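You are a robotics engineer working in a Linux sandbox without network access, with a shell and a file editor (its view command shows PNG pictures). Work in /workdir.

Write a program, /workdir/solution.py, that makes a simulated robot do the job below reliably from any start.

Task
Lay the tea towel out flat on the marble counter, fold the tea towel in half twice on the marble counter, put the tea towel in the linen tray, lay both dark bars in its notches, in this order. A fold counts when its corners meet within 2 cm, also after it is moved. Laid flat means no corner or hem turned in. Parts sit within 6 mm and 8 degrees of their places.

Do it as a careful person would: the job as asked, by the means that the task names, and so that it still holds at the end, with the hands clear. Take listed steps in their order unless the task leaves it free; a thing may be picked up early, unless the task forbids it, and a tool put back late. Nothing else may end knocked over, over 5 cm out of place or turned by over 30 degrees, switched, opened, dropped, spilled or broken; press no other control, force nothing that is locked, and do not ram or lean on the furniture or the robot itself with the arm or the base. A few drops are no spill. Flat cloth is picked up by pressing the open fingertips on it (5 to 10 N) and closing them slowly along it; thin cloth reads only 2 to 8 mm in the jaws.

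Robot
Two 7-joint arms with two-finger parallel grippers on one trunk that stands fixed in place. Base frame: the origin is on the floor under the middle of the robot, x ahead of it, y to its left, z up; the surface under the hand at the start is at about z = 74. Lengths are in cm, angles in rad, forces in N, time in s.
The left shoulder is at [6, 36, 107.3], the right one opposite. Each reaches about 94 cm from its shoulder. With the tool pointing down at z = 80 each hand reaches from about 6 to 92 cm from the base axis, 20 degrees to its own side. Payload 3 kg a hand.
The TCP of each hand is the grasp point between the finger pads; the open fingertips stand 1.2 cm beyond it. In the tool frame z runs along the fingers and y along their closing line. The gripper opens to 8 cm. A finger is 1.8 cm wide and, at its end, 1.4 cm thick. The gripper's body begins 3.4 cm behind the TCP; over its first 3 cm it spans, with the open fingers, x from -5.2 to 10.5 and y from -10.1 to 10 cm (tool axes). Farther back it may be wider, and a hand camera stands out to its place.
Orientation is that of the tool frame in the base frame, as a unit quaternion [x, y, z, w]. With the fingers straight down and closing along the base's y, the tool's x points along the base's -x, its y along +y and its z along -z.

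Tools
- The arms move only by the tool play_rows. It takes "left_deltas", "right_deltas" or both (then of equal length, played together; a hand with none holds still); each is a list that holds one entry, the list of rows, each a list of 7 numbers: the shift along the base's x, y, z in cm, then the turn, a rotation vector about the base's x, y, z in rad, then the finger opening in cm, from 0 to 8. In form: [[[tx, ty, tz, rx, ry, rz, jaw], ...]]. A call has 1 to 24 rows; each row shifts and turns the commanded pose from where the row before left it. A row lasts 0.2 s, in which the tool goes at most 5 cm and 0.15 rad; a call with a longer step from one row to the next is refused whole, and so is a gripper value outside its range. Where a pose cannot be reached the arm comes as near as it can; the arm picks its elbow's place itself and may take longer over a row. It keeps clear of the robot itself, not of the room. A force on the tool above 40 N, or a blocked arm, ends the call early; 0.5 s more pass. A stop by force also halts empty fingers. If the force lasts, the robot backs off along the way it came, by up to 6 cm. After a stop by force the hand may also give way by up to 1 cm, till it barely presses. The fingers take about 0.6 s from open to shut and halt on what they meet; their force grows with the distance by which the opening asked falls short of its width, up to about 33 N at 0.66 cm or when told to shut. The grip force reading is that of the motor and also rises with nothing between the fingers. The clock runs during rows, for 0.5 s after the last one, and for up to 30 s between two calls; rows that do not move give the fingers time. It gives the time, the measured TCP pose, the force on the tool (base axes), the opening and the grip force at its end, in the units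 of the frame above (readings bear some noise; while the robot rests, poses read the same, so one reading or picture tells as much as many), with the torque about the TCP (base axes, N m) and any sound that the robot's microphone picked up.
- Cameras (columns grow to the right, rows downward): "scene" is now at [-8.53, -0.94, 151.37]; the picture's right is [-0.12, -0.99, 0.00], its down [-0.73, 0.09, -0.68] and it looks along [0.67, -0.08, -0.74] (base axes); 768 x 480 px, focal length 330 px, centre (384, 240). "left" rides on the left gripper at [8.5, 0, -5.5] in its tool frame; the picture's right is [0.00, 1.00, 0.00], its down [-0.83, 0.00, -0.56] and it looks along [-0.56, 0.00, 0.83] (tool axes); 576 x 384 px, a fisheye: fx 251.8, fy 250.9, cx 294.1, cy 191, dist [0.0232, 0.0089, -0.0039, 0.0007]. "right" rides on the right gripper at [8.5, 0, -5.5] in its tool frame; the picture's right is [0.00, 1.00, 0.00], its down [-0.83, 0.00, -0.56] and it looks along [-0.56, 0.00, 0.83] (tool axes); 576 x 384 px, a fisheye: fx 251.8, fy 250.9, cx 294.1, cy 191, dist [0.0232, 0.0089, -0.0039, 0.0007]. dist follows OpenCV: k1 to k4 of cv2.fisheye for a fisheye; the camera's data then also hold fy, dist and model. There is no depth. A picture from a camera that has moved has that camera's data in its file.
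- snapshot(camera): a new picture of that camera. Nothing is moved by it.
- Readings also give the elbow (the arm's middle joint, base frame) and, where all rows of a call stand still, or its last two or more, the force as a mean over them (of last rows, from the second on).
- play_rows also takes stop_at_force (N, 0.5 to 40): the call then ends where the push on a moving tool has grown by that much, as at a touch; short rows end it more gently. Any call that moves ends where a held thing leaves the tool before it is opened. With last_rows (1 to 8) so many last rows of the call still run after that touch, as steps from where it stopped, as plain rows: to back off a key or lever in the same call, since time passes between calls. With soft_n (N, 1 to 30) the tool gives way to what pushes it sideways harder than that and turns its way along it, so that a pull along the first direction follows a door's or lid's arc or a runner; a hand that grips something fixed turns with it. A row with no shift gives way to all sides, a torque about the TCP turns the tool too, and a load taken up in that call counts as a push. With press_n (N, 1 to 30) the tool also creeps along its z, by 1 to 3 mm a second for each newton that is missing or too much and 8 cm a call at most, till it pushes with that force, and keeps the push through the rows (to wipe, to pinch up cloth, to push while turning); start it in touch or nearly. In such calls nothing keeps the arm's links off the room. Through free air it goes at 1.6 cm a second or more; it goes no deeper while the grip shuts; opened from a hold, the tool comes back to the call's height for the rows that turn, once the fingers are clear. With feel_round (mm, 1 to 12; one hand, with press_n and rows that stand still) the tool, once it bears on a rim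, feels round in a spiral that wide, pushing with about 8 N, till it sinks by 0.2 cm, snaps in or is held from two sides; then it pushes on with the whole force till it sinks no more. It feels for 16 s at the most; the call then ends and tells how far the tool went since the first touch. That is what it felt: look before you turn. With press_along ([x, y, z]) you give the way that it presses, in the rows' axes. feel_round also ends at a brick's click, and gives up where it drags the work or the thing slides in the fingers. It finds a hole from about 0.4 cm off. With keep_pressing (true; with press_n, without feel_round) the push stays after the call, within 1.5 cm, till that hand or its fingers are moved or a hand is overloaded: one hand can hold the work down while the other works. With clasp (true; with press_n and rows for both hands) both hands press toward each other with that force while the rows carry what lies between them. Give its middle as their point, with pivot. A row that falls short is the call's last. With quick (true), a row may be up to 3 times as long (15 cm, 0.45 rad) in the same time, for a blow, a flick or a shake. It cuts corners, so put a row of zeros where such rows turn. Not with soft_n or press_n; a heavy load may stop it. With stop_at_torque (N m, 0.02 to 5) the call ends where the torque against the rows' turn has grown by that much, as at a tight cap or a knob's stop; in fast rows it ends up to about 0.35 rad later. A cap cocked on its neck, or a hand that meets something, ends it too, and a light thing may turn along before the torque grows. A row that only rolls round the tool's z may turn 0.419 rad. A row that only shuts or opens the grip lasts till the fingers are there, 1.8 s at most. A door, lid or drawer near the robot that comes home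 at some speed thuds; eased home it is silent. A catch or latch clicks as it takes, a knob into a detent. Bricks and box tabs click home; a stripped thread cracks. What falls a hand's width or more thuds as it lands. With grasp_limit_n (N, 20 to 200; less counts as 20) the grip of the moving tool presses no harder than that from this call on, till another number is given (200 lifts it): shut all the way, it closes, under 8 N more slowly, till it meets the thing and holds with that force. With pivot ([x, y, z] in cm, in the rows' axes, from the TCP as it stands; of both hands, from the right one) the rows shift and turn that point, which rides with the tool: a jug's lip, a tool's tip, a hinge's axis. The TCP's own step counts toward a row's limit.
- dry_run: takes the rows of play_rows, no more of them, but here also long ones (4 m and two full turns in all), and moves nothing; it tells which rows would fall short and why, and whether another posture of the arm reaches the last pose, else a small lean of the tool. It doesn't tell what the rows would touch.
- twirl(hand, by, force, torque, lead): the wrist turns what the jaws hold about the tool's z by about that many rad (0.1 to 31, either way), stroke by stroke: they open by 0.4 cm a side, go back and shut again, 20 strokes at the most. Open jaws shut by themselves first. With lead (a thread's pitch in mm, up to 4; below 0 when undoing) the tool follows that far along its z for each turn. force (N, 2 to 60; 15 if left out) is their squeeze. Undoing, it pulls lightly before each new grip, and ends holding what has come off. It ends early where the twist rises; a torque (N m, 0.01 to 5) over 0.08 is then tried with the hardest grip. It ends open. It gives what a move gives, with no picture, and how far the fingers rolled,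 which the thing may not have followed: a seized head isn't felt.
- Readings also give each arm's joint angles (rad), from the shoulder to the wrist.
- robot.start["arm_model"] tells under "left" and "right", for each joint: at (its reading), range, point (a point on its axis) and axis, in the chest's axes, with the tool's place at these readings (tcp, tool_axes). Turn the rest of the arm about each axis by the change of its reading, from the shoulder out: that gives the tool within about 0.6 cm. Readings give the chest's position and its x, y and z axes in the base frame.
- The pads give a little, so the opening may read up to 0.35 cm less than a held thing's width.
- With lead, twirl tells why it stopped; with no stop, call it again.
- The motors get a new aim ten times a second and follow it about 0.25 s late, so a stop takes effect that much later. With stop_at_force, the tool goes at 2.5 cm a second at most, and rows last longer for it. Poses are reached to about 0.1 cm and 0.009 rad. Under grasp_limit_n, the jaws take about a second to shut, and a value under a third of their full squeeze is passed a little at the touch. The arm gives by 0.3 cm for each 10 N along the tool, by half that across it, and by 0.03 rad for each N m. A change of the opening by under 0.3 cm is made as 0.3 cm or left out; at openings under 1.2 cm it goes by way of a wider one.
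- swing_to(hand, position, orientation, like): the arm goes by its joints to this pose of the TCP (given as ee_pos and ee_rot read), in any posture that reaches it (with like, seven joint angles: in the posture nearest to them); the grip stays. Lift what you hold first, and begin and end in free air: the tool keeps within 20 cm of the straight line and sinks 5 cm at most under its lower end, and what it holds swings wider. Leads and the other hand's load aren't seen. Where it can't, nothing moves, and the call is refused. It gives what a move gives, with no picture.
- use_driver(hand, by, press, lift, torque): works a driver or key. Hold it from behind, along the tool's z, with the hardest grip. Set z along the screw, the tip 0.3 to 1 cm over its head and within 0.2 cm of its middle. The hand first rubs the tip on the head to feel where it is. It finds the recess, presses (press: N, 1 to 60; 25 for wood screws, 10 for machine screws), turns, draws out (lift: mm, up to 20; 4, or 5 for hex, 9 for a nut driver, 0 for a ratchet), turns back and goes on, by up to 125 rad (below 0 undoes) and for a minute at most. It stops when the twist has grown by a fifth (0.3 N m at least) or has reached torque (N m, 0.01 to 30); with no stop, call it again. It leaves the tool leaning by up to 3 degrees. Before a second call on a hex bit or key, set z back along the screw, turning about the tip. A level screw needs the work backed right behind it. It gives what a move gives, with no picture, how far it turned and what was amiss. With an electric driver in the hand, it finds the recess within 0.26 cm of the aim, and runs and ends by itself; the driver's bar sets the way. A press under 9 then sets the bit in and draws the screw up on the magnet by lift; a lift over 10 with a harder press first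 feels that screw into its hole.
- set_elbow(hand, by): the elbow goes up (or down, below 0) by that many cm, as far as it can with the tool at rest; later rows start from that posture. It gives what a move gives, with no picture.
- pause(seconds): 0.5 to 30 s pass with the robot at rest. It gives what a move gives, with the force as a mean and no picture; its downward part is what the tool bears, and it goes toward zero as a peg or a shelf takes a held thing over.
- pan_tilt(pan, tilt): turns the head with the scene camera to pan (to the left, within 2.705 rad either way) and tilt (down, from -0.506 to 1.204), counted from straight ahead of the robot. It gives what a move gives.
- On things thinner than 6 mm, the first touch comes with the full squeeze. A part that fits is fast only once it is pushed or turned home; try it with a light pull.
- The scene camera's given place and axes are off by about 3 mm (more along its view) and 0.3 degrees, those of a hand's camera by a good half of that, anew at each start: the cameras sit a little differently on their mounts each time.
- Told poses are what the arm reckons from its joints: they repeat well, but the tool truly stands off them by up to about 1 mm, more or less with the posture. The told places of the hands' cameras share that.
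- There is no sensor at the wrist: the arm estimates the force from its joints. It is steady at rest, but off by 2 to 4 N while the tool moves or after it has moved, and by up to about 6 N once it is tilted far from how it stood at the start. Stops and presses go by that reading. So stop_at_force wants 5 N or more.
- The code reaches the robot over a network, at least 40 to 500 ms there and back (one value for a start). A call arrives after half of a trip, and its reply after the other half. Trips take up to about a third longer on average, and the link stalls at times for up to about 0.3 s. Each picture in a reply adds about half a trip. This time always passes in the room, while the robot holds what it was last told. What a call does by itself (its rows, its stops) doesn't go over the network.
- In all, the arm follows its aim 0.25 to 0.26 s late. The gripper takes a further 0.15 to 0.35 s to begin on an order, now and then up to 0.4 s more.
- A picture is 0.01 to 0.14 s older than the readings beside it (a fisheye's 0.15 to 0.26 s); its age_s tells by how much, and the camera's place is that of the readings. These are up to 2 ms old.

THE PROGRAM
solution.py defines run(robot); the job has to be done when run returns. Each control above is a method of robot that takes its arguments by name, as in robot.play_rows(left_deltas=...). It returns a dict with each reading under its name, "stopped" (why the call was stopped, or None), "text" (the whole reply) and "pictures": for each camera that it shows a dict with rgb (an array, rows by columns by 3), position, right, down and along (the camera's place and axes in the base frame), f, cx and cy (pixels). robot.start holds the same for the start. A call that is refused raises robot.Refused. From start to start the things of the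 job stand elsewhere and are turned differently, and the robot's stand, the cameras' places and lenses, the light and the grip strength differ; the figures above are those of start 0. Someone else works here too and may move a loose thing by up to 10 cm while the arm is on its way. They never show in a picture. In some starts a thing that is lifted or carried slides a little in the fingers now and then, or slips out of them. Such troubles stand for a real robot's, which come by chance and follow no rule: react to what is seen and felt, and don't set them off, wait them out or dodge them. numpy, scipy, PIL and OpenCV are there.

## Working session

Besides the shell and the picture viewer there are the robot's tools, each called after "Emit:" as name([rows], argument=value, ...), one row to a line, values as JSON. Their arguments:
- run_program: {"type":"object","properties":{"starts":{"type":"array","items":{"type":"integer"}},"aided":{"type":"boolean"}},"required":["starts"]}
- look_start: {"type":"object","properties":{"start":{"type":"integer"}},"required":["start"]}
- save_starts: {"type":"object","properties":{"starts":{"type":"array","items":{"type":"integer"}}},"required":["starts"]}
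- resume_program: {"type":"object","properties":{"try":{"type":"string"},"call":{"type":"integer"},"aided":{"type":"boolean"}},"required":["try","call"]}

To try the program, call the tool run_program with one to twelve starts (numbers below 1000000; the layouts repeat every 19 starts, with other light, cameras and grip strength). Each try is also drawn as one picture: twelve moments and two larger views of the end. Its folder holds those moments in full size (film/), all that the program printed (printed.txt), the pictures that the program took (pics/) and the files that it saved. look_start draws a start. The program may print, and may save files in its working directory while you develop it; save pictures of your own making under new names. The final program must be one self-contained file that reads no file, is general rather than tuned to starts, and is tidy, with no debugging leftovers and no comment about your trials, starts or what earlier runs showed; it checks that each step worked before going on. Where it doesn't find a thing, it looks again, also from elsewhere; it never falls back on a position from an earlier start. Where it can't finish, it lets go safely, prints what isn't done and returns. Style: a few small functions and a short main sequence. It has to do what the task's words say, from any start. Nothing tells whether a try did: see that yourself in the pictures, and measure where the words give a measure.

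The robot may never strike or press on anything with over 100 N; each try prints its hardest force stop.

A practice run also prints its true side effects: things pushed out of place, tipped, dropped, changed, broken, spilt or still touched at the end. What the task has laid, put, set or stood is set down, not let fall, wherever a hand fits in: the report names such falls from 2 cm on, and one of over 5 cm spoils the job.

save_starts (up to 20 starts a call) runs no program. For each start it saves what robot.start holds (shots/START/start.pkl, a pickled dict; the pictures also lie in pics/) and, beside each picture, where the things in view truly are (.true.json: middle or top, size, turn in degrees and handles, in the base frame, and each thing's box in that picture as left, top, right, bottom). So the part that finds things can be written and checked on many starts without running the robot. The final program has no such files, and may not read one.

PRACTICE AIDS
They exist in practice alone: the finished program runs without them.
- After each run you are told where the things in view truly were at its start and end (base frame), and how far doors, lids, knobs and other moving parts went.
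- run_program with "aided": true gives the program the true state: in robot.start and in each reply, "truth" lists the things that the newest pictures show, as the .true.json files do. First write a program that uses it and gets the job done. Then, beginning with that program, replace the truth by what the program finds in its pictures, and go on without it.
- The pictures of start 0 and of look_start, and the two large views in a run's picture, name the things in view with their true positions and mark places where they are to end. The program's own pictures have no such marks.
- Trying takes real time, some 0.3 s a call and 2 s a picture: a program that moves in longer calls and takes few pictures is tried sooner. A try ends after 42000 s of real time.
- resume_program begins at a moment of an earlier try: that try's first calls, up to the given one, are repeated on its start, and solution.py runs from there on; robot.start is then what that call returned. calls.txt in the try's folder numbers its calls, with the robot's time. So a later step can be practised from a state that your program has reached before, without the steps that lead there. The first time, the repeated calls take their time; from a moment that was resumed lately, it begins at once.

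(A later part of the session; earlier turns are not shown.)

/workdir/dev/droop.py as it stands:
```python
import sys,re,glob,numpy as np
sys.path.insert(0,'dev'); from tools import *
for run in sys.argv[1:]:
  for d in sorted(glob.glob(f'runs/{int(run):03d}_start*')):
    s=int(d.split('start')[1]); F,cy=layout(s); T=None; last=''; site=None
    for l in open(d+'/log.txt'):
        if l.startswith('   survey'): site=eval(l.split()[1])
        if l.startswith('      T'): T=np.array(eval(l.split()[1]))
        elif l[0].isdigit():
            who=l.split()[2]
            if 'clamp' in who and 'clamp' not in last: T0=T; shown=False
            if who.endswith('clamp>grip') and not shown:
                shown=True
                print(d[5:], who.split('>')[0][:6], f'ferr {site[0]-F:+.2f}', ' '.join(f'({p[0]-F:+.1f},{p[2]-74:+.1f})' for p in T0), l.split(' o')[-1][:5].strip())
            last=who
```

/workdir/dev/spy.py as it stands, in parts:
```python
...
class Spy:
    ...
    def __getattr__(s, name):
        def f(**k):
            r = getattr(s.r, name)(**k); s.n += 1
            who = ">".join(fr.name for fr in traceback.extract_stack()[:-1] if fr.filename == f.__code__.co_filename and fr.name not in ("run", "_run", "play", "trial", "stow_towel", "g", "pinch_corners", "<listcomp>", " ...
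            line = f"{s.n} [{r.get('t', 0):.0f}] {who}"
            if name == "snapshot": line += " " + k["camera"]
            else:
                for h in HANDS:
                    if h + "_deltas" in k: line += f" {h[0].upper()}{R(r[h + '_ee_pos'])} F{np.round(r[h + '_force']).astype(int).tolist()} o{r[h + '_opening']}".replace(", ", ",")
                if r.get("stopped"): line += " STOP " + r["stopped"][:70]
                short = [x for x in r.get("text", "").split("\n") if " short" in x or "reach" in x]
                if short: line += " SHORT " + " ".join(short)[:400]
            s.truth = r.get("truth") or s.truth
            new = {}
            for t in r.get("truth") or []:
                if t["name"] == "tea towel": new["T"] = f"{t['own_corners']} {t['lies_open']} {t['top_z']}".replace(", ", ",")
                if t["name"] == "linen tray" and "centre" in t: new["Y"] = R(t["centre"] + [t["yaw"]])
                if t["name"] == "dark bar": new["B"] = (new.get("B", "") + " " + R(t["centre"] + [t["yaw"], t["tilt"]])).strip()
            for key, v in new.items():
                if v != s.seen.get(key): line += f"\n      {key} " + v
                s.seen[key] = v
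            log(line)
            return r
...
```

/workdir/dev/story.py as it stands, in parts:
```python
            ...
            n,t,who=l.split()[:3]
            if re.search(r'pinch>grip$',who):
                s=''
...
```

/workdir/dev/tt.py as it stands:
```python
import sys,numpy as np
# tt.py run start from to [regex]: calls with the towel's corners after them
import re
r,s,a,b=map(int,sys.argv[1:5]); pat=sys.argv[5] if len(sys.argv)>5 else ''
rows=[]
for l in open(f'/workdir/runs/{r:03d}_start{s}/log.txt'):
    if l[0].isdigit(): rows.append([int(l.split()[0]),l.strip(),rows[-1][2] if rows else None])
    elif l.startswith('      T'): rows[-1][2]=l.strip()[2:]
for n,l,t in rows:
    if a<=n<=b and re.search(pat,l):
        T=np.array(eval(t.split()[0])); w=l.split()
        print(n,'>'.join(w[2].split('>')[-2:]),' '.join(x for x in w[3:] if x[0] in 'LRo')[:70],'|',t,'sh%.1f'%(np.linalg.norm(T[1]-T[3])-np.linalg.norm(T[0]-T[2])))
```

Emit:
run_program(starts=[140,141,142,143,144,145,146,147,148,149,152,153], aided=true)

```text
start 140: the program ran to its end; ended at 449 s after 207 calls; force stops 0; side effects: none; picture: runs/057_start140/film.png
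truly, at the start (base frame, cm): tea towel middle [57.1, 19.9, 76.0], its own corners [[41.4, 24.2, 74.1], [53.5, 14.0, 74.1], [69.8, 21.6, 74.1], [62.9, 31.0, 74.1]], 24% lying open; marble counter top [60.0, -14.0, 74.0], turned 90.0 degrees; linen tray top [58.5, -52.0, 74.8], turned -90.0 degrees; dark bar middle [34.4, -50.7, 74.8], turned -100.0 degrees; dark bar middle [40.2, -51.5, 74.8], turned -90.0 degrees; mailer leaflet middle [78.5, -10.1, 88.7], turned -98.0 degrees; linen tray middle [58.5, -52.0, 76.3], turned -90.0 degrees
truly, at the end (base frame, cm): tea towel middle [50.2, 7.2, 74.2], its own corners [[33.6, 30.5, 74.9], [32.2, -14.3, 74.1], [65.5, -14.3, 74.1], [66.5, 28.4, 76.0]], 97% lying open; marble counter top [60.0, -14.0, 74.0], turned 90.0 degrees; linen tray top [58.5, -52.0, 74.8], turned -90.0 degrees; dark bar middle [34.4, -50.7, 74.8], turned -100.0 degrees; dark bar middle [40.2, -51.5, 74.8], turned -90.0 degrees; wing nut middle [40.0, 42.5, 75.2], turned -120.0 degrees; thick washer middle [51.5, 43.5, 74.4], turned -90.0 degrees; wing nut middle [44.5, 49.5, 75.2], turned -70.0 degrees; pusher block middle [59.0, 42.5, 75.8], turned -90.0 degrees; thick washer middle [52.5, 50.0, 74.4], turned -90.0 degrees; linen tray middle [58.5, -52.0, 76.3], turned -90.0 degrees; follower disc middle [63.0, 50.0, 75.8], turned -90.0 degrees; press bar middle [38.5, 65.0, 74.9], turned -88.0 degrees
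truly, parts that move: blue mailer left front ear turns from 90 (shut) to 0 (open) degrees: -0 at the start, -0 to -0 on the way, -0 at the end; blue mailer front wall turns from 90 (shut) to 0 (open) degrees: 0 at the start, 0 to 0 on the way, 0 at the end

start 141: the program ran to its end; ended at 283 s after 118 calls; force stops 0; side effects: none; picture: runs/057_start141/film.png
truly, at the start (base frame, cm): tea towel middle [64.1, 29.7, 76.4], its own corners [[49.0, 34.8, 74.1], [59.4, 24.3, 74.2], [76.2, 32.4, 74.1], [62.6, 24.4, 78.0]], 20% lying open; marble counter top [70.0, -4.0, 74.0], turned 90.0 degrees; linen tray top [68.5, -42.0, 74.8], turned -90.0 degrees; dark bar middle [44.0, -40.4, 74.8], turned -94.0 degrees; dark bar middle [50.0, -38.5, 74.8], turned -91.0 degrees; mailer leaflet middle [83.2, 5.2, 88.7], turned -91.0 degrees; linen tray middle [68.5, -42.0, 76.3], turned -90.0 degrees; pusher block middle [69.0, 52.5, 75.8], turned -90.0 degrees; thick washer middle [61.5, 53.5, 74.4], turned -90.0 degrees; wing nut middle [50.0, 52.5, 75.2], turned -120.0 degrees
truly, at the end (base frame, cm): tea towel middle [49.0, 3.6, 74.5], its own corners [[37.6, -3.7, 71.4], [42.7, -6.2, 75.2], [39.6, -5.6, 74.2], [38.0, -3.4, 71.3]], 26% lying open; marble counter top [70.0, -4.0, 74.0], turned 90.0 degrees; linen tray top [68.5, -42.0, 74.8], turned -90.0 degrees; dark bar middle [44.0, -40.4, 74.8], turned -94.0 degrees; dark bar middle [50.0, -38.5, 74.8], turned -91.0 degrees; wing nut middle [50.0, 52.5, 75.2], turned -120.0 degrees; thick washer middle [61.5, 53.5, 74.4], turned -90.0 degrees; linen tray middle [68.5, -42.0, 76.3], turned -90.0 degrees; wing nut middle [54.5, 59.5, 75.2], turned -70.0 degrees; pusher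 block middle [69.0, 52.5, 75.8], turned -90.0 degrees; thick washer middle [62.5, 60.0, 74.4], turned -90.0 degrees; follower disc middle [73.0, 60.0, 75.8], turned -90.0 degrees
truly, parts that move: blue mailer left inner wall turns from 90 (shut) to 0 (open) degrees: -0 at the start, -0 to -0 on the way, -0 at the end; blue mailer left outer wall turns from 90 (shut) to 0 (open) degrees: -0 at the start, -0 to -0 on the way, -0 at the end; blue mailer left front ear turns from 90 (shut) to 0 (open) degrees: -0 at the start, -0 to -0 on the way, -0 at the end; blue mailer front wall turns from 90 (shut) to 0 (open) degrees: 0 at the start, 0 to 0 on the way, 0 at the end

start 142: the program ran to its end; ended at 526 s after 218 calls; force stops 1, the hardest at 49 N; side effects: none; picture: runs/057_start142/film.png
truly, at the start (base frame, cm): tea towel middle [51.8, 35.2, 76.2], its own corners [[35.4, 32.4, 74.1], [49.0, 28.6, 74.1], [62.5, 42.7, 74.1], [57.3, 38.6, 77.5]], 21% lying open; marble counter top [64.9, 1.0, 74.0], turned 90.0 degrees; linen tray top [63.5, -37.0, 74.8], turned -90.0 degrees; dark bar middle [39.1, -29.6, 74.8], turned -92.0 degrees; dark bar middle [45.3, -44.2, 74.8], turned -96.0 degrees; linen tray middle [63.5, -37.0, 76.3], turned -90.0 degrees; mailer leaflet middle [77.1, 3.1, 88.7], turned -77.0 degrees; pusher block middle [64.0, 57.5, 75.8], turned -90.0 degrees; thick washer middle [56.5, 58.5, 74.4], turned -90.0 degrees; wing nut middle [45.0, 57.5, 75.2], turned -120.0 degrees
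truly, at the end (base frame, cm): tea towel middle [55.7, 24.3, 74.7], its own corners [[60.6, 53.3, 74.4], [40.7, 16.3, 74.9], [54.8, 8.1, 75.6], [42.3, 25.4, 74.9]], 44% lying open; marble counter top [64.9, 1.0, 74.0], turned 90.0 degrees; linen tray top [63.5, -37.0, 74.8], turned -90.0 degrees; dark bar middle [39.1, -29.6, 74.8], turned -92.0 degrees; dark bar middle [45.3, -44.2, 74.8], turned -96.0 degrees; wing nut middle [45.0, 57.5, 75.2], turned -120.0 degrees; thick washer middle [56.5, 58.5, 74.4], turned -90.0 degrees; linen tray middle [63.5, -37.0, 76.3], turned -90.0 degrees; wing nut middle [49.5, 64.5, 75.2], turned -70.0 degrees; pusher block middle [64.0, 57.5, 75.8], turned -90.0 degrees; thick washer middle [57.5, 65.0, 74.4], turned -90.0 degrees; follower disc middle [68.0, 65.0, 75.8], turned -90.0 degrees
truly, parts that move: blue mailer front wall turns from 90 (shut) to 0 (open) degrees: 0 at the start, 0 to 0 on the way, 0 at the end; blue mailer right front ear turns from 90 (shut) to 0 (open) degrees: -0 at the start, -0 to -0 on the way, -0 at the end; blue mailer right outer wall turns from 90 (shut) to 0 (open) degrees: -0 at the start, -0 to -0 on the way, -0 at the end

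start 143: the program ran to its end; ended at 229 s after 99 calls; force stops 0; side effects: none; picture: runs/057_start143/film.png
truly, at the start (base frame, cm): tea towel middle [63.5, 40.9, 75.9], its own corners [[47.8, 39.8, 74.1], [59.5, 34.5, 74.1], [73.6, 47.8, 74.1], [64.0, 48.0, 74.3]], 23% lying open; marble counter top [74.9, 1.0, 74.0], turned 90.0 degrees; linen tray top [73.5, -37.0, 74.8], turned -90.0 degrees; dark bar middle [47.9, -31.1, 74.8], turned -93.0 degrees; dark bar middle [55.3, -25.4, 74.8], turned 82.0 degrees; linen tray middle [73.5, -37.0, 76.3], turned -90.0 degrees
truly, at the end (base frame, cm): tea towel middle [62.0, 6.8, 74.6], its own corners [[52.0, -3.0, 74.7], [55.4, -4.6, 75.0], [52.9, -3.5, 74.1], [51.4, -1.8, 74.4]], 27% lying open; marble counter top [74.9, 1.0, 74.0], turned 90.0 degrees; linen tray top [73.5, -37.0, 74.8], turned -90.0 degrees; dark bar middle [47.9, -31.1, 74.8], turned -93.0 degrees; dark bar middle [55.3, -25.4, 74.8], turned 82.0 degrees; wing nut middle [55.0, 57.5, 75.2], turned -120.0 degrees; thick washer middle [66.5, 58.5, 74.4], turned -90.0 degrees; wing nut middle [59.5, 64.5, 75.2], turned -70.0 degrees; linen tray middle [73.5, -37.0, 76.3], turned -90.0 degrees; pusher block middle [74.0, 57.5, 75.8], turned -90.0 degrees; thick washer middle [67.5, 65.0, 74.4], turned -90.0 degrees; follower disc middle [78.0, 65.0, 75.8], turned -90.0 degrees
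truly, parts that move: blue mailer front wall turns from 90 (shut) to 0 (open) degrees: 0 at the start, 0 to 0 on the way, 0 at the end; blue mailer right front ear turns from 90 (shut) to 0 (open) degrees: -0 at the start, -0 to -0 on the way, -0 at the end; blue mailer right outer wall turns from 90 (shut) to 0 (open) degrees: -0 at the start, -0 to -0 on the way, -0 at the end; blue mailer right inner wall turns from 90 (shut) to 0 (open) degrees: -0 at the start, -0 to -0 on the way, -0 at the end

start 144: the program ran to its end; ended at 314 s after 140 calls; force stops 0; side effects: none; picture: runs/057_start144/film.png
truly, at the start (base frame, cm): tea towel middle [64.5, 23.9, 76.0], its own corners [[48.5, 22.6, 74.1], [63.2, 17.3, 74.1], [74.0, 31.6, 74.1], [65.2, 24.5, 80.3]], 22% lying open; marble counter top [70.0, -14.0, 74.0], turned 90.0 degrees; linen tray top [68.5, -52.0, 74.8], turned -90.0 degrees; dark bar middle [44.5, -38.0, 74.8], turned 82.0 degrees; dark bar middle [49.6, -50.7, 74.8], turned -90.0 degrees; mailer leaflet middle [93.7, -24.3, 88.7], turned -90.0 degrees; linen tray middle [68.5, -52.0, 76.3], turned -90.0 degrees
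truly, at the end (base frame, cm): tea towel middle [55.5, 1.5, 74.8], its own corners [[48.0, -14.8, 75.1], [50.3, -8.3, 75.1], [50.6, 3.5, 74.1], [47.0, 7.6, 74.1]], 34% lying open; marble counter top [70.0, -14.0, 74.0], turned 90.0 degrees; linen tray top [68.5, -52.0, 74.8], turned -90.0 degrees; dark bar middle [44.5, -38.0, 74.8], turned 82.0 degrees; dark bar middle [49.6, -50.7, 74.8], turned -90.0 degrees; wing nut middle [50.0, 42.5, 75.2], turned -120.0 degrees; thick washer middle [61.5, 43.5, 74.4], turned -90.0 degrees; wing nut middle [54.5, 49.5, 75.2], turned -70.0 degrees; pusher block middle [69.0, 42.5, 75.8], turned -90.0 degrees; thick washer middle [62.5, 50.0, 74.4], turned -90.0 degrees; linen tray middle [68.5, -52.0, 76.3], turned -90.0 degrees; follower disc middle [73.0, 50.0, 75.8], turned -90.0 degrees; press bar middle [48.5, 65.0, 74.9], turned -88.0 degrees
truly, parts that move: blue mailer left front ear turns from 90 (shut) to 0 (open) degrees: -0 at the start, -0 to -0 on the way, -0 at the end; blue mailer front wall turns from 90 (shut) to 0 (open) degrees: 0 at the start, 0 to 0 on the way, 0 at the end; blue mailer right front ear turns from 90 (shut) to 0 (open) degrees: -0 at the start, -0 to -0 on the way, -0 at the end; blue mailer right outer wall turns from 90 (shut) to 0 (open) degrees: -0 at the start, -0 to -0 on the way, -0 at the end

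start 145: the program ran to its end; ended at 313 s after 141 calls; force stops 1, the hardest at 47 N; side effects: none; picture: runs/057_start145/film.png
truly, at the start (base frame, cm): tea towel middle [59.9, 36.0, 76.1], its own corners [[44.1, 34.7, 74.1], [58.9, 29.5, 74.1], [69.5, 43.6, 74.1], [64.8, 41.6, 75.9]], 23% lying open; marble counter top [69.9, 1.0, 74.0], turned 90.0 degrees; linen tray top [68.5, -37.0, 74.8], turned -90.0 degrees; dark bar middle [44.8, -37.4, 74.8], turned -93.0 degrees; dark bar middle [51.1, -37.2, 74.8], turned -95.0 degrees; linen tray middle [68.5, -37.0, 76.3], turned -90.0 degrees; mailer leaflet middle [89.1, 0.5, 88.7], turned -80.0 degrees
truly, at the end (base frame, cm): tea towel middle [58.0, 21.9, 74.8], its own corners [[74.1, 37.1, 74.8], [53.1, 11.0, 74.1], [50.5, 12.3, 75.5], [44.5, 36.9, 74.1]], 48% lying open; marble counter top [69.9, 1.0, 74.0], turned 90.0 degrees; linen tray top [68.5, -37.0, 74.8], turned -90.0 degrees; dark bar middle [44.8, -37.4, 74.8], turned -93.0 degrees; dark bar middle [51.1, -37.2, 74.8], turned -95.0 degrees; wing nut middle [50.0, 57.5, 75.2], turned -120.0 degrees; thick washer middle [61.5, 58.5, 74.4], turned -90.0 degrees; wing nut middle [54.5, 64.5, 75.2], turned -70.0 degrees; pusher block middle [69.0, 57.5, 75.8], turned -90.0 degrees; thick washer middle [62.5, 65.0, 74.4], turned -90.0 degrees; mailer leaflet middle [89.1, 0.5, 88.7], turned -80.0 degrees; follower disc middle [73.0, 65.0, 75.8], turned -90.0 degrees
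truly, parts that move: blue mailer front wall turns from 90 (shut) to 0 (open) degrees: 0 at the start, 0 to 0 on the way, 0 at the end; blue mailer right front ear turns from 90 (shut) to 0 (open) degrees: -0 at the start, -0 to -0 on the way, -0 at the end

start 146: the program ran to its end; ended at 310 s after 124 calls; force stops 0; side effects: none; picture: runs/057_start146/film.png
truly, at the start (base frame, cm): tea towel middle [67.9, 36.0, 76.0], its own corners [[52.7, 33.6, 74.1], [67.1, 29.3, 74.1], [78.0, 43.3, 74.1], [72.1, 41.9, 76.0]], 21% lying open; marble counter top [79.9, 1.0, 74.0], turned 90.0 degrees; linen tray top [78.5, -37.0, 74.8], turned -90.0 degrees; dark bar middle [55.4, -30.2, 74.8], turned -90.0 degrees; dark bar middle [60.0, -37.9, 74.8], turned -91.0 degrees; wing nut middle [60.0, 57.5, 75.2], turned -120.0 degrees; linen tray middle [78.5, -37.0, 76.3], turned -90.0 degrees; thick washer middle [71.5, 58.5, 74.4], turned -90.0 degrees; pusher block middle [79.0, 57.5, 75.8], turned -90.0 degrees; wing nut middle [64.5, 64.5, 75.2], turned -70.0 degrees; thick washer middle [72.5, 65.0, 74.4], turned -90.0 degrees
truly, at the end (base frame, cm): tea towel middle [79.6, -37.8, 75.3], its own corners [[67.8, -45.4, 76.0], [69.6, -46.0, 75.0], [68.2, -45.0, 74.9], [67.7, -44.7, 74.9]], 25% lying open; marble counter top [79.9, 1.0, 74.0], turned 90.0 degrees; linen tray top [78.5, -37.0, 74.8], turned -90.0 degrees; dark bar middle [55.4, -30.2, 74.8], turned -90.0 degrees; dark bar middle [60.0, -37.9, 74.8], turned -91.0 degrees; linen tray middle [78.5, -37.0, 76.3], turned -90.0 degrees; wing nut middle [60.0, 57.5, 75.2], turned -120.0 degrees; hopper lid middle [85.5, -58.3, 74.7], turned -90.0 degrees; copper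 hopper middle [75.5, -62.8, 76.3], turned -90.0 degrees; thick washer middle [71.5, 58.5, 74.4], turned -90.0 degrees; wing nut middle [64.5, 64.5, 75.2], turned -70.0 degrees; pusher block middle [79.0, 57.5, 75.8], turned -90.0 degrees; grounds drawer middle [61.4, -62.8, 76.3], turned -90.0 degrees; thick washer middle [72.5, 65.0, 74.4], turned -90.0 degrees; ring burr middle [84.5, -68.3, 75.1], turned -20.0 degrees; follower disc middle [83.0, 65.0, 75.8], turned -90.0 degrees
truly, parts that move: blue mailer left front ear turns from 90 (shut) to 0 (open) degrees: -0 at the start, -0 to -0 on the way, -0 at the end; blue mailer front wall turns from 90 (shut) to 0 (open) degrees: 0 at the start, 0 to 0 on the way, 0 at the end

start 147: the program ran to its end; ended at 254 s after 104 calls; force stops 0; side effects: none; picture: runs/057_start147/film.png
truly, at the start (base frame, cm): tea towel middle [61.7, 40.0, 75.9], its own corners [[45.5, 37.3, 74.1], [60.0, 33.6, 74.1], [71.1, 49.2, 74.1], [65.2, 47.1, 75.0]], 23% lying open; marble counter top [74.9, 6.0, 74.0], turned 90.0 degrees; linen tray top [73.5, -32.0, 74.8], turned -90.0 degrees; dark bar middle [50.5, -26.4, 74.8], turned -93.0 degrees; dark bar middle [54.5, -30.7, 74.8], turned -90.0 degrees; linen tray middle [73.5, -32.0, 76.3], turned -90.0 degrees; mailer leaflet middle [89.5, 16.8, 88.7], turned -84.0 degrees
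truly, at the end (base frame, cm): tea towel middle [60.8, 13.0, 75.3], its own corners [[51.6, 0.4, 74.1], [55.1, 6.2, 74.4], [61.0, 12.7, 74.1], [54.9, 11.4, 74.1]], 27% lying open; marble counter top [74.9, 6.0, 74.0], turned 90.0 degrees; linen tray top [73.5, -32.0, 74.8], turned -90.0 degrees; dark bar middle [50.5, -26.4, 74.8], turned -93.0 degrees; dark bar middle [54.5, -30.7, 74.8], turned -90.0 degrees; wing nut middle [55.0, 62.5, 75.2], turned -120.0 degrees; linen tray middle [73.5, -32.0, 76.3], turned -90.0 degrees; thick washer middle [66.5, 63.5, 74.4], turned -90.0 degrees; wing nut middle [59.5, 69.5, 75.2], turned -70.0 degrees; pusher block middle [74.0, 62.5, 75.8], turned -90.0 degrees; thick washer middle [67.5, 70.0, 74.4], turned -90.0 degrees; follower disc middle [78.0, 70.0, 75.8], turned -90.0 degrees; grounds drawer middle [56.4, -57.8, 76.3], turned -90.0 degrees
truly, parts that move: blue mailer left inner wall turns from 90 (shut) to 0 (open) degrees: -0 at the start, -0 to -0 on the way, -0 at the end; blue mailer left outer wall turns from 90 (shut) to 0 (open) degrees: -0 at the start, -0 to -0 on the way, -0 at the end; blue mailer left front ear turns from 90 (shut) to 0 (open) degrees: -0 at the start, -0 to -0 on the way, -0 at the end; blue mailer front wall turns from 90 (shut) to 0 (open) degrees: 0 at the start, 0 to 0 on the way, 0 at the end

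start 148: the program ran to its end; ended at 371 s after 162 calls; force stops 0; side effects: none; picture: runs/057_start148/film.png
truly, at the start (base frame, cm): tea towel middle [73.4, 42.6, 76.2], its own corners [[57.6, 40.1, 74.1], [70.2, 36.0, 74.1], [83.6, 50.1, 74.1], [77.6, 47.2, 78.1]], 21% lying open; marble counter top [79.9, 6.0, 74.0], turned 90.0 degrees; linen tray top [78.5, -32.0, 74.8], turned -90.0 degrees; dark bar middle [55.4, -19.7, 74.8], turned -96.0 degrees; dark bar middle [61.2, -32.0, 74.8], turned -91.0 degrees; linen tray middle [78.5, -32.0, 76.3], turned -90.0 degrees; grounds drawer middle [61.4, -57.8, 76.3], turned -90.0 degrees; copper hopper middle [75.5, -57.8, 76.3], turned -90.0 degrees; wing nut middle [60.0, 62.5, 75.2], turned -120.0 degrees
truly, at the end (base frame, cm): tea towel middle [76.8, -32.0, 75.7], its own corners [[66.4, -38.0, 74.9], [68.6, -37.8, 75.0], [67.5, -39.1, 74.9], [66.1, -37.6, 75.2]], 22% lying open; marble counter top [79.9, 6.0, 74.0], turned 90.0 degrees; linen tray top [78.5, -32.0, 74.8], turned -90.0 degrees; dark bar middle [55.4, -19.7, 74.8], turned -96.0 degrees; dark bar middle [61.2, -32.0, 74.8], turned -91.0 degrees; wing nut middle [60.0, 62.5, 75.2], turned -120.0 degrees; linen tray middle [78.5, -32.0, 76.3], turned -90.0 degrees; thick washer middle [71.5, 63.5, 74.4], turned -90.0 degrees; wing nut middle [64.5, 69.5, 75.2], turned -70.0 degrees; pusher block middle [79.0, 62.5, 75.8], turned -90.0 degrees; thick washer middle [72.5, 70.0, 74.4], turned -90.0 degrees; follower disc middle [83.0, 70.0, 75.8], turned -90.0 degrees; grounds drawer middle [61.4, -57.8, 76.3], turned -90.0 degrees
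truly, parts that move: blue mailer left inner wall turns from 90 (shut) to 0 (open) degrees: -0 at the start, -0 to -0 on the way, -0 at the end; blue mailer left wall top turns from 90 (shut) to 0 (open) degrees: -0 at the start, -0 to -0 on the way, -0 at the end; blue mailer left outer wall turns from 90 (shut) to 0 (open) degrees: -0 at the start, -0 to -0 on the way, -0 at the end; blue mailer left front ear turns from 90 (shut) to 0 (open) degrees: -0 at the start, -0 to -0 on the way, -0 at the end; blue mailer front wall turns from 90 (shut) to 0 (open) degrees: 0 at the start, 0 to 0 on the way, 0 at the end; blue mailer right front ear turns from 90 (shut) to 0 (open) degrees: -0 at the start, -0 to -0 on the way, -0 at the end; blue mailer right outer wall turns from 90 (shut) to 0 (open) degrees: -0 at the start, -0 to -0 on the way, -0 at the end

start 149: the program ran to its end; ended at 349 s after 152 calls; force stops 0; side effects: none; picture: runs/057_start149/film.png
truly, at the start (base frame, cm): tea towel middle [75.2, 31.8, 76.0], its own corners [[59.0, 34.9, 74.1], [70.8, 25.8, 74.1], [86.5, 35.0, 74.1], [82.3, 37.4, 74.1]], 23% lying open; marble counter top [75.0, -4.0, 74.0], turned 90.0 degrees; linen tray top [73.5, -42.0, 74.8], turned -90.0 degrees; dark bar middle [48.3, -41.6, 74.8], turned -94.0 degrees; dark bar middle [54.2, -33.8, 74.8], turned -98.0 degrees; mailer leaflet middle [89.1, -5.5, 88.7], turned -107.0 degrees; linen tray middle [73.5, -42.0, 76.3], turned -90.0 degrees
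truly, at the end (base frame, cm): tea towel middle [74.2, -41.7, 75.5], its own corners [[63.4, -50.3, 75.0], [62.1, -47.9, 74.9], [64.2, -47.9, 74.9], [63.6, -49.7, 75.4]], 25% lying open; marble counter top [75.0, -4.0, 74.0], turned 90.0 degrees; linen tray top [73.5, -42.0, 74.8], turned -90.0 degrees; dark bar middle [48.3, -41.6, 74.8], turned -94.0 degrees; dark bar middle [54.2, -33.8, 74.8], turned -98.0 degrees; linen tray middle [73.5, -42.0, 76.3], turned -90.0 degrees; wing nut middle [55.0, 52.5, 75.2], turned -120.0 degrees; hopper lid middle [80.5, -63.3, 74.7], turned -90.0 degrees; copper hopper middle [70.5, -67.8, 76.3], turned -90.0 degrees; thick washer middle [66.5, 53.5, 74.4], turned -90.0 degrees; wing nut middle [59.5, 59.5, 75.2], turned -70.0 degrees; pusher block middle [74.0, 52.5, 75.8], turned -90.0 degrees; grounds drawer middle [56.4, -67.8, 76.3], turned -90.0 degrees; thick washer middle [67.5, 60.0, 74.4], turned -90.0 degrees; ring burr middle [79.5, -73.3, 75.1], turned -20.0 degrees; follower disc middle [78.0, 60.0, 75.8], turned -90.0 degrees
truly, parts that move: blue mailer left inner wall turns from 90 (shut) to 0 (open) degrees: -0 at the start, -0 to -0 on the way, -0 at the end; blue mailer left outer wall turns from 90 (shut) to 0 (open) degrees: -0 at the start, -0 to -0 on the way, -0 at the end; blue mailer left front ear turns from 90 (shut) to 0 (open) degrees: -0 at the start, -0 to -0 on the way, -0 at the end; blue mailer front wall turns from 90 (shut) to 0 (open) degrees: -0 at the start, -0 to -0 on the way, -0 at the end; blue mailer right outer wall turns from 90 (shut) to 0 (open) degrees: -0 at the start, -0 to -0 on the way, -0 at the end; blue mailer right front ear turns from 90 (shut) to 0 (open) degrees: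 -0 at the start, -0 to -0 on the way, -0 at the end

start 152: the program ran to its end; ended at 328 s after 141 calls; force stops 0; side effects: none; picture: runs/057_start152/film.png
truly, at the start (base frame, cm): tea towel middle [66.6, 24.0, 76.1], its own corners [[51.0, 19.4, 74.1], [65.8, 16.9, 74.1], [74.7, 32.6, 74.1], [68.4, 25.5, 81.4]], 22% lying open; marble counter top [74.9, -9.0, 74.0], turned 90.0 degrees; linen tray top [73.5, -47.0, 74.8], turned -90.0 degrees; dark bar middle [51.4, -42.7, 74.8], turned -93.0 degrees; dark bar middle [56.5, -46.5, 74.8], turned -92.0 degrees; linen tray middle [73.5, -47.0, 76.3], turned -90.0 degrees; pusher block middle [74.0, 47.5, 75.8], turned -90.0 degrees; mailer leaflet middle [93.9, -11.2, 88.7], turned -78.0 degrees; thick washer middle [66.5, 48.5, 74.4], turned -90.0 degrees; wing nut middle [55.0, 47.5, 75.2], turned -120.0 degrees
truly, at the end (base frame, cm): tea towel middle [50.3, -0.7, 73.7], its own corners [[44.5, -9.5, 67.4], [44.0, -9.0, 71.5], [44.1, -8.3, 70.1], [44.8, -7.5, 66.1]], 22% lying open; marble counter top [74.9, -9.0, 74.0], turned 90.0 degrees; linen tray top [73.5, -47.0, 74.8], turned -90.0 degrees; dark bar middle [51.4, -42.7, 74.8], turned -93.0 degrees; dark bar middle [56.5, -46.5, 74.8], turned -92.0 degrees; wing nut middle [55.0, 47.5, 75.2], turned -120.0 degrees; thick washer middle [66.5, 48.5, 74.4], turned -90.0 degrees; wing nut middle [59.5, 54.5, 75.2], turned -70.0 degrees; linen tray middle [73.5, -47.0, 76.3], turned -90.0 degrees; pusher block middle [74.0, 47.5, 75.8], turned -90.0 degrees; thick washer middle [67.5, 55.0, 74.4], turned -90.0 degrees; follower disc middle [78.0, 55.0, 75.8], turned -90.0 degrees
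truly, parts that move: blue mailer left inner wall turns from 90 (shut) to 0 (open) degrees: -0 at the start, -0 to -0 on the way, -0 at the end; blue mailer left front ear turns from 90 (shut) to 0 (open) degrees: -0 at the start, -0 to -0 on the way, -0 at the end; blue mailer front wall turns from 90 (shut) to 0 (open) degrees: 0 at the start, 0 to 0 on the way, 0 at the end

start 153: the program ran to its end; ended at 219 s after 103 calls; force stops 0; side effects: none; picture: runs/057_start153/film.png
truly, at the start (base frame, cm): tea towel middle [62.6, 39.8, 76.1], its own corners [[47.0, 38.2, 74.1], [60.8, 33.1, 74.1], [70.7, 47.9, 74.1], [62.8, 39.2, 79.0]], 21% lying open; marble counter top [64.9, 1.0, 74.0], turned 90.0 degrees; linen tray top [63.5, -37.0, 74.8], turned -90.0 degrees; dark bar middle [41.1, -30.4, 74.8], turned -88.0 degrees; dark bar middle [45.8, -35.5, 74.8], turned -91.0 degrees; mailer leaflet middle [78.6, 12.8, 88.7], turned -93.0 degrees; linen tray middle [63.5, -37.0, 76.3], turned -90.0 degrees; pusher block middle [64.0, 57.5, 75.8], turned -90.0 degrees
truly, at the end (base frame, cm): tea towel middle [40.7, 18.3, 73.9], its own corners [[33.8, 41.2, 71.6], [33.3, -3.6, 72.9], [33.0, -4.5, 73.1], [34.0, 40.2, 71.5]], 47% lying open; marble counter top [64.9, 1.0, 74.0], turned 90.0 degrees; linen tray top [63.5, -37.0, 74.8], turned -90.0 degrees; dark bar middle [41.1, -30.4, 74.8], turned -88.0 degrees; dark bar middle [45.8, -35.5, 74.8], turned -91.0 degrees; wing nut middle [45.0, 57.5, 75.2], turned -120.0 degrees; thick washer middle [56.5, 58.5, 74.4], turned -90.0 degrees; wing nut middle [49.5, 64.5, 75.2], turned -70.0 degrees; linen tray middle [63.5, -37.0, 76.3], turned -90.0 degrees; pusher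 block middle [64.0, 57.5, 75.8], turned -90.0 degrees; thick washer middle [57.5, 65.0, 74.4], turned -90.0 degrees; follower disc middle [68.0, 65.0, 75.8], turned -90.0 degrees
truly, parts that move: blue mailer left inner wall turns from 90 (shut) to 0 (open) degrees: -0 at the start, -0 to -0 on the way, -0 at the end; blue mailer left outer wall turns from 90 (shut) to 0 (open) degrees: -0 at the start, -0 to -0 on the way, -0 at the end; blue mailer left front ear turns from 90 (shut) to 0 (open) degrees: -0 at the start, -0 to -0 on the way, -0 at the end; blue mailer front wall turns from 90 (shut) to 0 (open) degrees: 0 at the start, 0 to 0 on the way, 0 at the end
```

```bash
cd /workdir && for d in runs/057_*; do mkdir -p keep/$(basename $d); cp -r $d/pics keep/$(basename $d)/; done; python dev/story.py 057 50 2>&1 | sed 's/{towel is not folded[^}]*}//' | cut -c1-700; grep -h SHORT runs/057*/log.txt | cut -c1-500 | head
```

```text
s140 [449] {pinch caught no cloth} {pinch caught no cloth} {pinch caught no cloth} {pinch caught no cloth} FLAP ~ △ ~ ~ △ ~ △ LAY {towel is not laid flat} 
s141 [283] ~ △ LAY U0.75@54(0.98) F1 strip68=0.8,1.1 F2 strip76=0.9,1.1 pack96=6.9 STOW pack104=6.8 {right hand did not get where it was sent} 
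s142 [526] DRAW {pinch caught no cloth} {pinch caught no cloth} !74: the force on the tool ~ ~ {towel does not trail} {pinch caught no cloth} ~ △ DRAW FLAP ~ △ ~ △ {towel is not laid flat} 
s143 [229] ~ △ LAY U0.59@54(0.98) F1 strip68=0.9,0.5 F2 strip76=0.9,0.5 pack96=4.9 {towel is out of shape} 
s144 [314] ~ △ LAY U1.34@54(0.97) SMOOTH U1.24@67(0.99) DRAW LAY U1.12@95(0.98) F1 strip109=1.4,0.4 F2 strip117=1.9,0.5 pack137=22.4 {towel is out of shape} 
s145 [313] !22: the force on the tool ~ △ ~ △ LAY U1.31@88(0.98) SMOOTH U1.41@101(0.99) DRAW LAY U1.26@129(0.99) F1 !135: the held thing left t {stopped in row 5 (left hand): the held thing left } 
s146 [0] ~ △ LAY U0.65@56(0.98) F1 strip70=1.2,0.6 F2 strip78=1.4,0.6 pack98=3.0 STOW pack106=3.1 tray124=2.3
s147 [254] DRAW ~ △ LAY U0.62@59(0.98) F1 strip73=1.2,0.8 F2 strip81=1.0,0.7 pack101=15.5 {towel is out of shape} 
s148 [371] ~ △ ~ △ LAY U0.60@85(1.0) F1 strip99=0.6,0.5 F2 strip107=1.7,0.9 pack127=3.3 STOW pack135=3.1 tray159=2.5 {towel is out of shape} 
s149 [0] ~ △ ~ △ LAY U1.12@84(0.99) F1 strip98=0.3,0.7 F2 strip106=0.6,0.3 pack126=3.7 STOW pack134=3.7 tray152=2.7
s152 [328] ~ △ LAY U7.22@54(0.96) SMOOTH U0.67@67(0.98) F1 strip81=0.4,0.8 F2 strip89=0.5,0.9 pack109=4.9 STOW pack117=4.2 {grip misses a layer} 
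s153 [219] ~ △ LAY U0.98@54(0.98) F1 strip68=0.9,1.1 F2 strip76=0.9,1.0 strip84=0.9,1.0 strip92=0.9,1.0 strip100=1.0,1.0 {towel does not slide to the edge} 
112 [271] put_in_tray>clamp>shift R[37.2,1.1,75.4] F[4,-2,1] o2.96 SHORT right hand out of reach, approached as far as the arm can: row 2 (row 2: joint 1, 5 at its end (1 is at the shoulder); short by 2.1 cm and 0.0 rad)
115 [276] put_in_tray>clamp>move R[36.8,1.3,74.2] F[0,-4,4] o7.96 SHORT right hand out of reach, approached as far as the arm can: row 5 (row 5: joint 1, 5 at its end (1 is at the shoulder); short by 0.6 cm and 0.0 rad)
```

```bash
cd /workdir && sed -i 's/"pinch_corners", "<listcomp>"/"pinch_corners", "<listcomp>"/' dev/spy.py && sed -i "s/re.search(r'pinch>grip\$',who)/re.search(r'pinch>grip(>shift)?\$',who)/" dev/story.py && sed -i "s/who.endswith('clamp>grip')/'clamp>grip' in who/" dev/droop.py && python dev/packv.py 4 9 'fold_again>see_folded' 057 && python dev/tt.py 57 146 86 98 | cut -c1-250; python dev/tt.py 57 141 84 96 | cut -c1-250
```

```text
86 touch_down>feel L[62.3,17.7,76.1] o4.8 | [[47.6,40.4,72.9],[48.6,-3.5,72.0],[48.7,-4.2,71.5],[48.6,39.7,72.2]] 0.49 75.6 sh-1.4
87 pinch>press L[62.4,17.7,75.4] o1.25 | [[48.7,39.8,74.7],[48.9,-3.1,73.3],[48.9,-3.7,73.2],[49.0,39.1,73.6]] 0.47 76.0 sh-1.3
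88 grip>shift L[62.4,17.7,75.4] o0.72 | [[49.0,39.7,74.9],[49.0,-3.2,73.4],[49.0,-3.8,73.3],[49.1,39.1,73.8]] 0.47 76.0 sh-1.2
89 fold_again>move L[60.9,14.7,100.4] o0.53 R[57.9,2.4,101.0] o0.26 | [[56.1,-2.6,81.2],[57.5,-1.3,81.9],[57.4,-1.4,80.3],[57.3,-1.5,80.2]] 0.07 101.5 sh-0.3
90 fold_again>move L[59.3,14.9,100.5] o0.53 R[59.5,2.1,100.9] o0.26 | [[59.3,-3.1,81.2],[60.3,-1.5,81.8],[60.2,-1.6,80.3],[60.1,-1.6,80.2]] 0.07 101.5 sh-0.4
91 lay_doubled>move L[46.5,14.8,94.5] o0.53 R[46.6,2.1,94.5] o0.26 | [[41.6,-2.3,74.6],[46.0,-1.0,75.4],[45.7,-1.1,73.8],[45.6,-0.6,73.5]] 0.09 95.0 sh-2.4
92 lay_doubled>rest  | [[45.5,-2.6,74.6],[46.6,-0.9,75.3],[46.4,-1.1,73.8],[46.3,-1.0,73.6]] 0.07 95.0 sh-0.2
93 lay_doubled>move L[76.0,15.0,77.6] o0.5 R[76.0,2.0,77.6] o0.26 | [[58.3,-3.9,75.1],[61.2,-4.0,74.3],[59.4,-3.4,74.1],[58.3,-3.2,74.1]] 0.24 78.5 sh1.4
94 fold_again>shift L[76.0,15.0,77.6] o5.98 R[76.0,2.1,77.6] o2.98 | [[58.3,-3.9,75.1],[61.2,-4.0,74.3],[59.4,-3.4,74.1],[58.3,-3.2,74.1]] 0.25 78.3 sh1.4
95 fold_again>move L[73.0,19.9,90.0] o5.98 R[72.9,-6.8,90.0] o2.98 | [[58.3,-3.9,75.1],[61.2,-4.0,74.3],[59.4,-3.4,74.1],[58.3,-3.2,74.1]] 0.26 76.3 sh1.4
96 fold_again>move R[60.4,-26.4,104.0] o2.98 | [[58.3,-3.9,75.1],[61.2,-4.0,74.3],[59.4,-3.4,74.1],[58.3,-3.2,74.1]] 0.26 76.3 sh1.4
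97 view>move L[62.6,8.5,98.1] o1.54 | [[58.3,-3.9,75.1],[61.2,-4.0,74.3],[59.4,-3.4,74.1],[58.3,-3.2,74.1]] 0.26 76.3 sh1.4
98 see_cloth>look  | [[58.3,-3.9,75.1],[61.2,-4.0,74.3],[59.4,-3.4,74.1],[58.3,-3.2,74.1]] 0.26 76.3 sh1.4
84 touch_down>feel L[52.2,12.8,76.2] o3.8 | [[38.5,34.8,71.4],[38.7,-7.5,71.7],[39.0,-9.2,71.3],[38.9,34.4,71.4]] 0.47 76.0 sh-2.1
85 pinch>press L[52.3,12.8,75.4] o1.4 | [[38.8,34.4,71.7],[38.5,-7.3,72.1],[38.6,-9.0,71.8],[39.0,33.9,71.6]] 0.46 76.0 sh-2.2
86 grip>shift L[52.3,12.7,75.4] o0.52 | [[38.6,34.1,72.0],[38.4,-7.2,72.3],[38.7,-8.9,72.0],[38.9,33.7,71.8]] 0.44 76.1 sh-2.1
87 fold_again>move L[50.9,9.9,100.5] o0.2 R[47.9,-2.3,100.9] o0.52 | [[46.8,-7.2,81.0],[47.2,-7.8,84.1],[46.5,-7.6,81.3],[47.0,-7.1,81.0]] 0.08 101.6 sh2.6
88 fold_again>move L[49.3,10.2,100.5] o0.2 R[49.4,-2.6,100.9] o0.56 | [[49.3,-7.4,81.0],[49.9,-7.7,84.0],[49.6,-7.8,81.2],[50.1,-6.8,80.9]] 0.08 101.5 sh2.7
89 lay_doubled>move L[36.6,10.2,94.5] o0.2 R[36.5,-2.7,94.6] o0.56 | [[33.5,-6.9,74.3],[35.7,-5.0,77.4],[35.6,-4.6,74.5],[33.6,-6.5,74.1]] 0.11 95.1 sh1.1
90 lay_doubled>rest  | [[35.3,-7.2,74.4],[36.6,-6.4,77.4],[36.5,-6.2,74.5],[35.7,-6.8,74.2]] 0.1 95.1 sh1.8
91 lay_doubled>move L[65.9,10.1,77.6] o0.2 R[66.1,-2.5,77.7] o0.56 | [[46.6,-8.1,74.2],[53.2,-9.2,75.3],[50.0,-9.3,74.3],[46.5,-7.6,74.1]] 0.26 78.5 sh3.4
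92 fold_again>shift L[66.0,10.2,77.7] o5.96 R[66.1,-2.6,77.7] o2.96 | [[46.5,-8.1,74.2],[53.1,-9.3,75.2],[50.0,-9.3,74.2],[46.5,-7.6,74.1]] 0.27 78.3 sh3.2
93 fold_again>move L[63.1,15.1,90.0] o5.96 R[63.1,-11.6,90.0] o2.96 | [[46.5,-8.1,74.2],[53.1,-9.3,75.2],[50.0,-9.3,74.2],[46.5,-7.6,74.1]] 0.27 77.8 sh3.2
94 fold_again>move R[50.6,-31.2,104.1] o2.96 | [[46.5,-8.1,74.2],[53.1,-9.3,75.2],[50.0,-9.3,74.2],[46.5,-7.6,74.1]] 0.27 77.8 sh3.2
95 view>move L[52.4,3.8,98.1] o1.44 | [[46.5,-8.1,74.2],[53.1,-9.3,75.2],[50.0,-9.3,74.2],[46.5,-7.6,74.1]] 0.27 77.8 sh3.2
96 see_cloth>look  | [[46.5,-8.1,74.2],[53.1,-9.3,75.2],[50.0,-9.3,74.2],[46.5,-7.6,74.1]] 0.27 77.8 sh3.2
```

View /workdir/v/a.png

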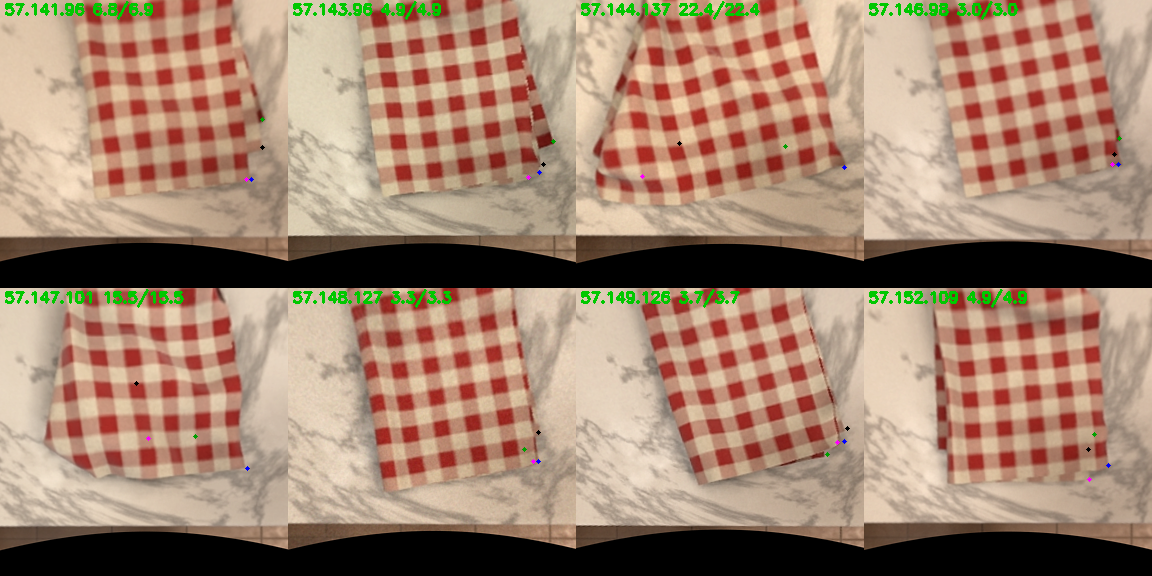

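```bash
cd /workdir && ls old dev; for r in 010 014 016 020 025 030 035 040 042 045; do d=$(ls -d runs/${r}_* | head -1); echo "== $d"; grep -A1 -E "^def .*(fold|stow|tray|flip|carry).*" $d/solution.py | grep -v "^--" | cut -c1-170 | grep -v -E "see_tray|tray's pose" | head -14; done
```

```text
dev:
base.py
build.sh
c1.py
c2.py
c3.py
chir.py
crop.py
droop.py
dry.py
e1.py
e10.py
e2.py
e3.py
e4.py
e5.py
e6.py
e7.py
e8.py
e9.py
ed.py
endv.py
f1.py
f1q.py
f2.py
f2q.py
f3.py
f4.py
f5.py
f6.py
f7.py
f8.py
fq.py
g1.py
hang.py
last.py
lays.py
packv.py
pics.py
pinches.py
sheet.py
smoke.py
smoke2.py
smoke3.py
spy.py
story.py
stripv.py
t2.py
t3.py
t4.py
t_bar.py
t_card.py
t_corner.py
t_pack.py
t_sheet.py
t_sheet2.py
t_shift.py
t_top.py
t_tray.py
tails.py
tips.py
tools.py
trayv.py
tri.py
tt.py
tv.py
var.sh
x1.py
x10.py
x11.py
x12.py
x13.py
x14.py
x2.py
x3.py
x4.py
x5.py
x6.py
x7.py
x8.py
x9.py
z1.py
zc.py

old:
src_054
src_055
src_056
src_0840
src_1130
src_1500
src_1630
src_1800
src_1900
== runs/010_start2
== runs/014_start0
def find_tray(pic, counter):
    """The rough pose of the tray, with its angle along the notched walls."""
def fit_tray(pic, rough):
    """The exact pose of the tray, from its outline as seen from above it."""
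def fold_once(arms, site, near):
    """Fold the near hem on to the far one."""
def fold_again(arms, site, left, right):
    """Fold the left end on to the right one."""
== runs/016_start0
def find_tray(pic, counter):
    """The rough pose of the tray, with its angle along the notched walls."""
def fit_tray(pic, rough):
    """The exact pose of the tray, from its outline as seen from above it."""
def fold_once(arms, site, near):
    """Fold the near hem on to the far one."""
def fold_again(arms, site, left, right):
    """Fold the left end on to the right one."""
== runs/020_start10
def find_tray(pic, counter):
    """The rough pose of the tray, with its angle along the notched walls."""
def fit_tray(pic, rough):
    """The exact pose of the tray, from its outline as seen from above it."""
def fold_once(arms, site, near):
    """Fold the near hem on to the far one."""
def fold_again(arms, site, left, right):
    """Fold the left end on to the right one."""
== runs/025_start10
def find_tray(pic, counter):
    """The rough pose of the tray, with its angle along the notched walls."""
def fit_tray(pic, rough):
    """The exact pose of the tray, from its outline as seen from above it."""
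def fold_once(arms, site, near):
    """Fold the near hem on to the far one."""
def fold_again(arms, site, left, right):
    """Fold the left end on to the right one."""
== runs/030_start10
def find_tray(pic, counter):
    """The rough pose of the tray, with its angle along the notched walls."""
def fit_tray(pic, rough):
    """The exact pose of the tray, from its outline as seen from above it."""
def fold_once(arms, site, near):
    """Fold the near hem on to the far one."""
def fold_again(arms, site, left, right):
    """Fold the left end on to the right one."""
== runs/035_start10
def find_tray(pic, counter):
    """The rough pose of the tray, with its angle along the notched walls."""
def fit_tray(pic, rough):
    """The exact pose of the tray, from its outline as seen from above it."""
def fold_once(arms, site, near):
    """Fold the near hem on to the far one."""
def fold_again(arms, site, left, right):
    """Fold the left end on to the right one."""
== runs/040_start10
def find_tray(pic, counter):
    """The rough pose of the tray, with its angle along the notched walls."""
def fit_tray(pic, rough):
    """The exact pose of the tray, from its outline as seen from above it."""
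def fold_once(arms, site, near):
    """Fold the near hem on to the far one."""
def fold_again(arms, site, left, right):
    """Fold the left end on to the right one."""
def carry(robot, arms):
    arms.rest(.5); arms.look("right")
== runs/042_start0
def like_tray(light, red, yellow):
    return ramp(yellow, 0.03, 0.25) * ramp(red, -0.1, 0.05)
def notch_line(tray, end):
    """The pose that a bar has in the far (1) or near (-1) pair of notches."""
def fold_once(arms, site, corners):
    """Lift the towel by the middles of its short hems and lay it down doubled, with the open edge to the robot."""
def fold_end(arms, strip, side):
    """Fold the strip's left (1) or right (-1) end on to the other, if the pinch there catches both layers."""
def fold_again(arms, site, side):
    """Fold the strip, from the given side if its layers can be caught there, and tell from which side it was."""
def lay_in_tray(arms, tray, side):
    """Lay the towel down along its diagonal, so that the held corners end in the tray's far right corner."""
def check_stowed(arms, site):
    """Make sure that the towel lies folded in the tray."""
== runs/045_start11
def like_tray(light, red, yellow):
    return ramp(yellow, 0.03, 0.25) * ramp(red, -0.1, 0.05)
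def notch_lines(tray):
    """The poses that bars have in the far and in the near pair of notches."""
def fold_once(arms, site, sheet):
    """Lift the towel by the middles of its short hems and lay it down doubled, with the open edge to the robot."""
def fold_end(arms, strip, side):
    """Fold the strip's left (1) or right (-1) end on to the other, if the pinch there catches both layers."""
def fold_again(arms, site, side):
    """Fold the strip, from the given side if its layers can be caught there, and tell from which side it was."""
def lay_in_tray(arms, tray, side):
    """Lay the towel down along its diagonal, so that the held corners end in a near corner of the tray."""
def check_stowed(arms, site):
    """Make sure that the towel lies folded in the tray."""
```

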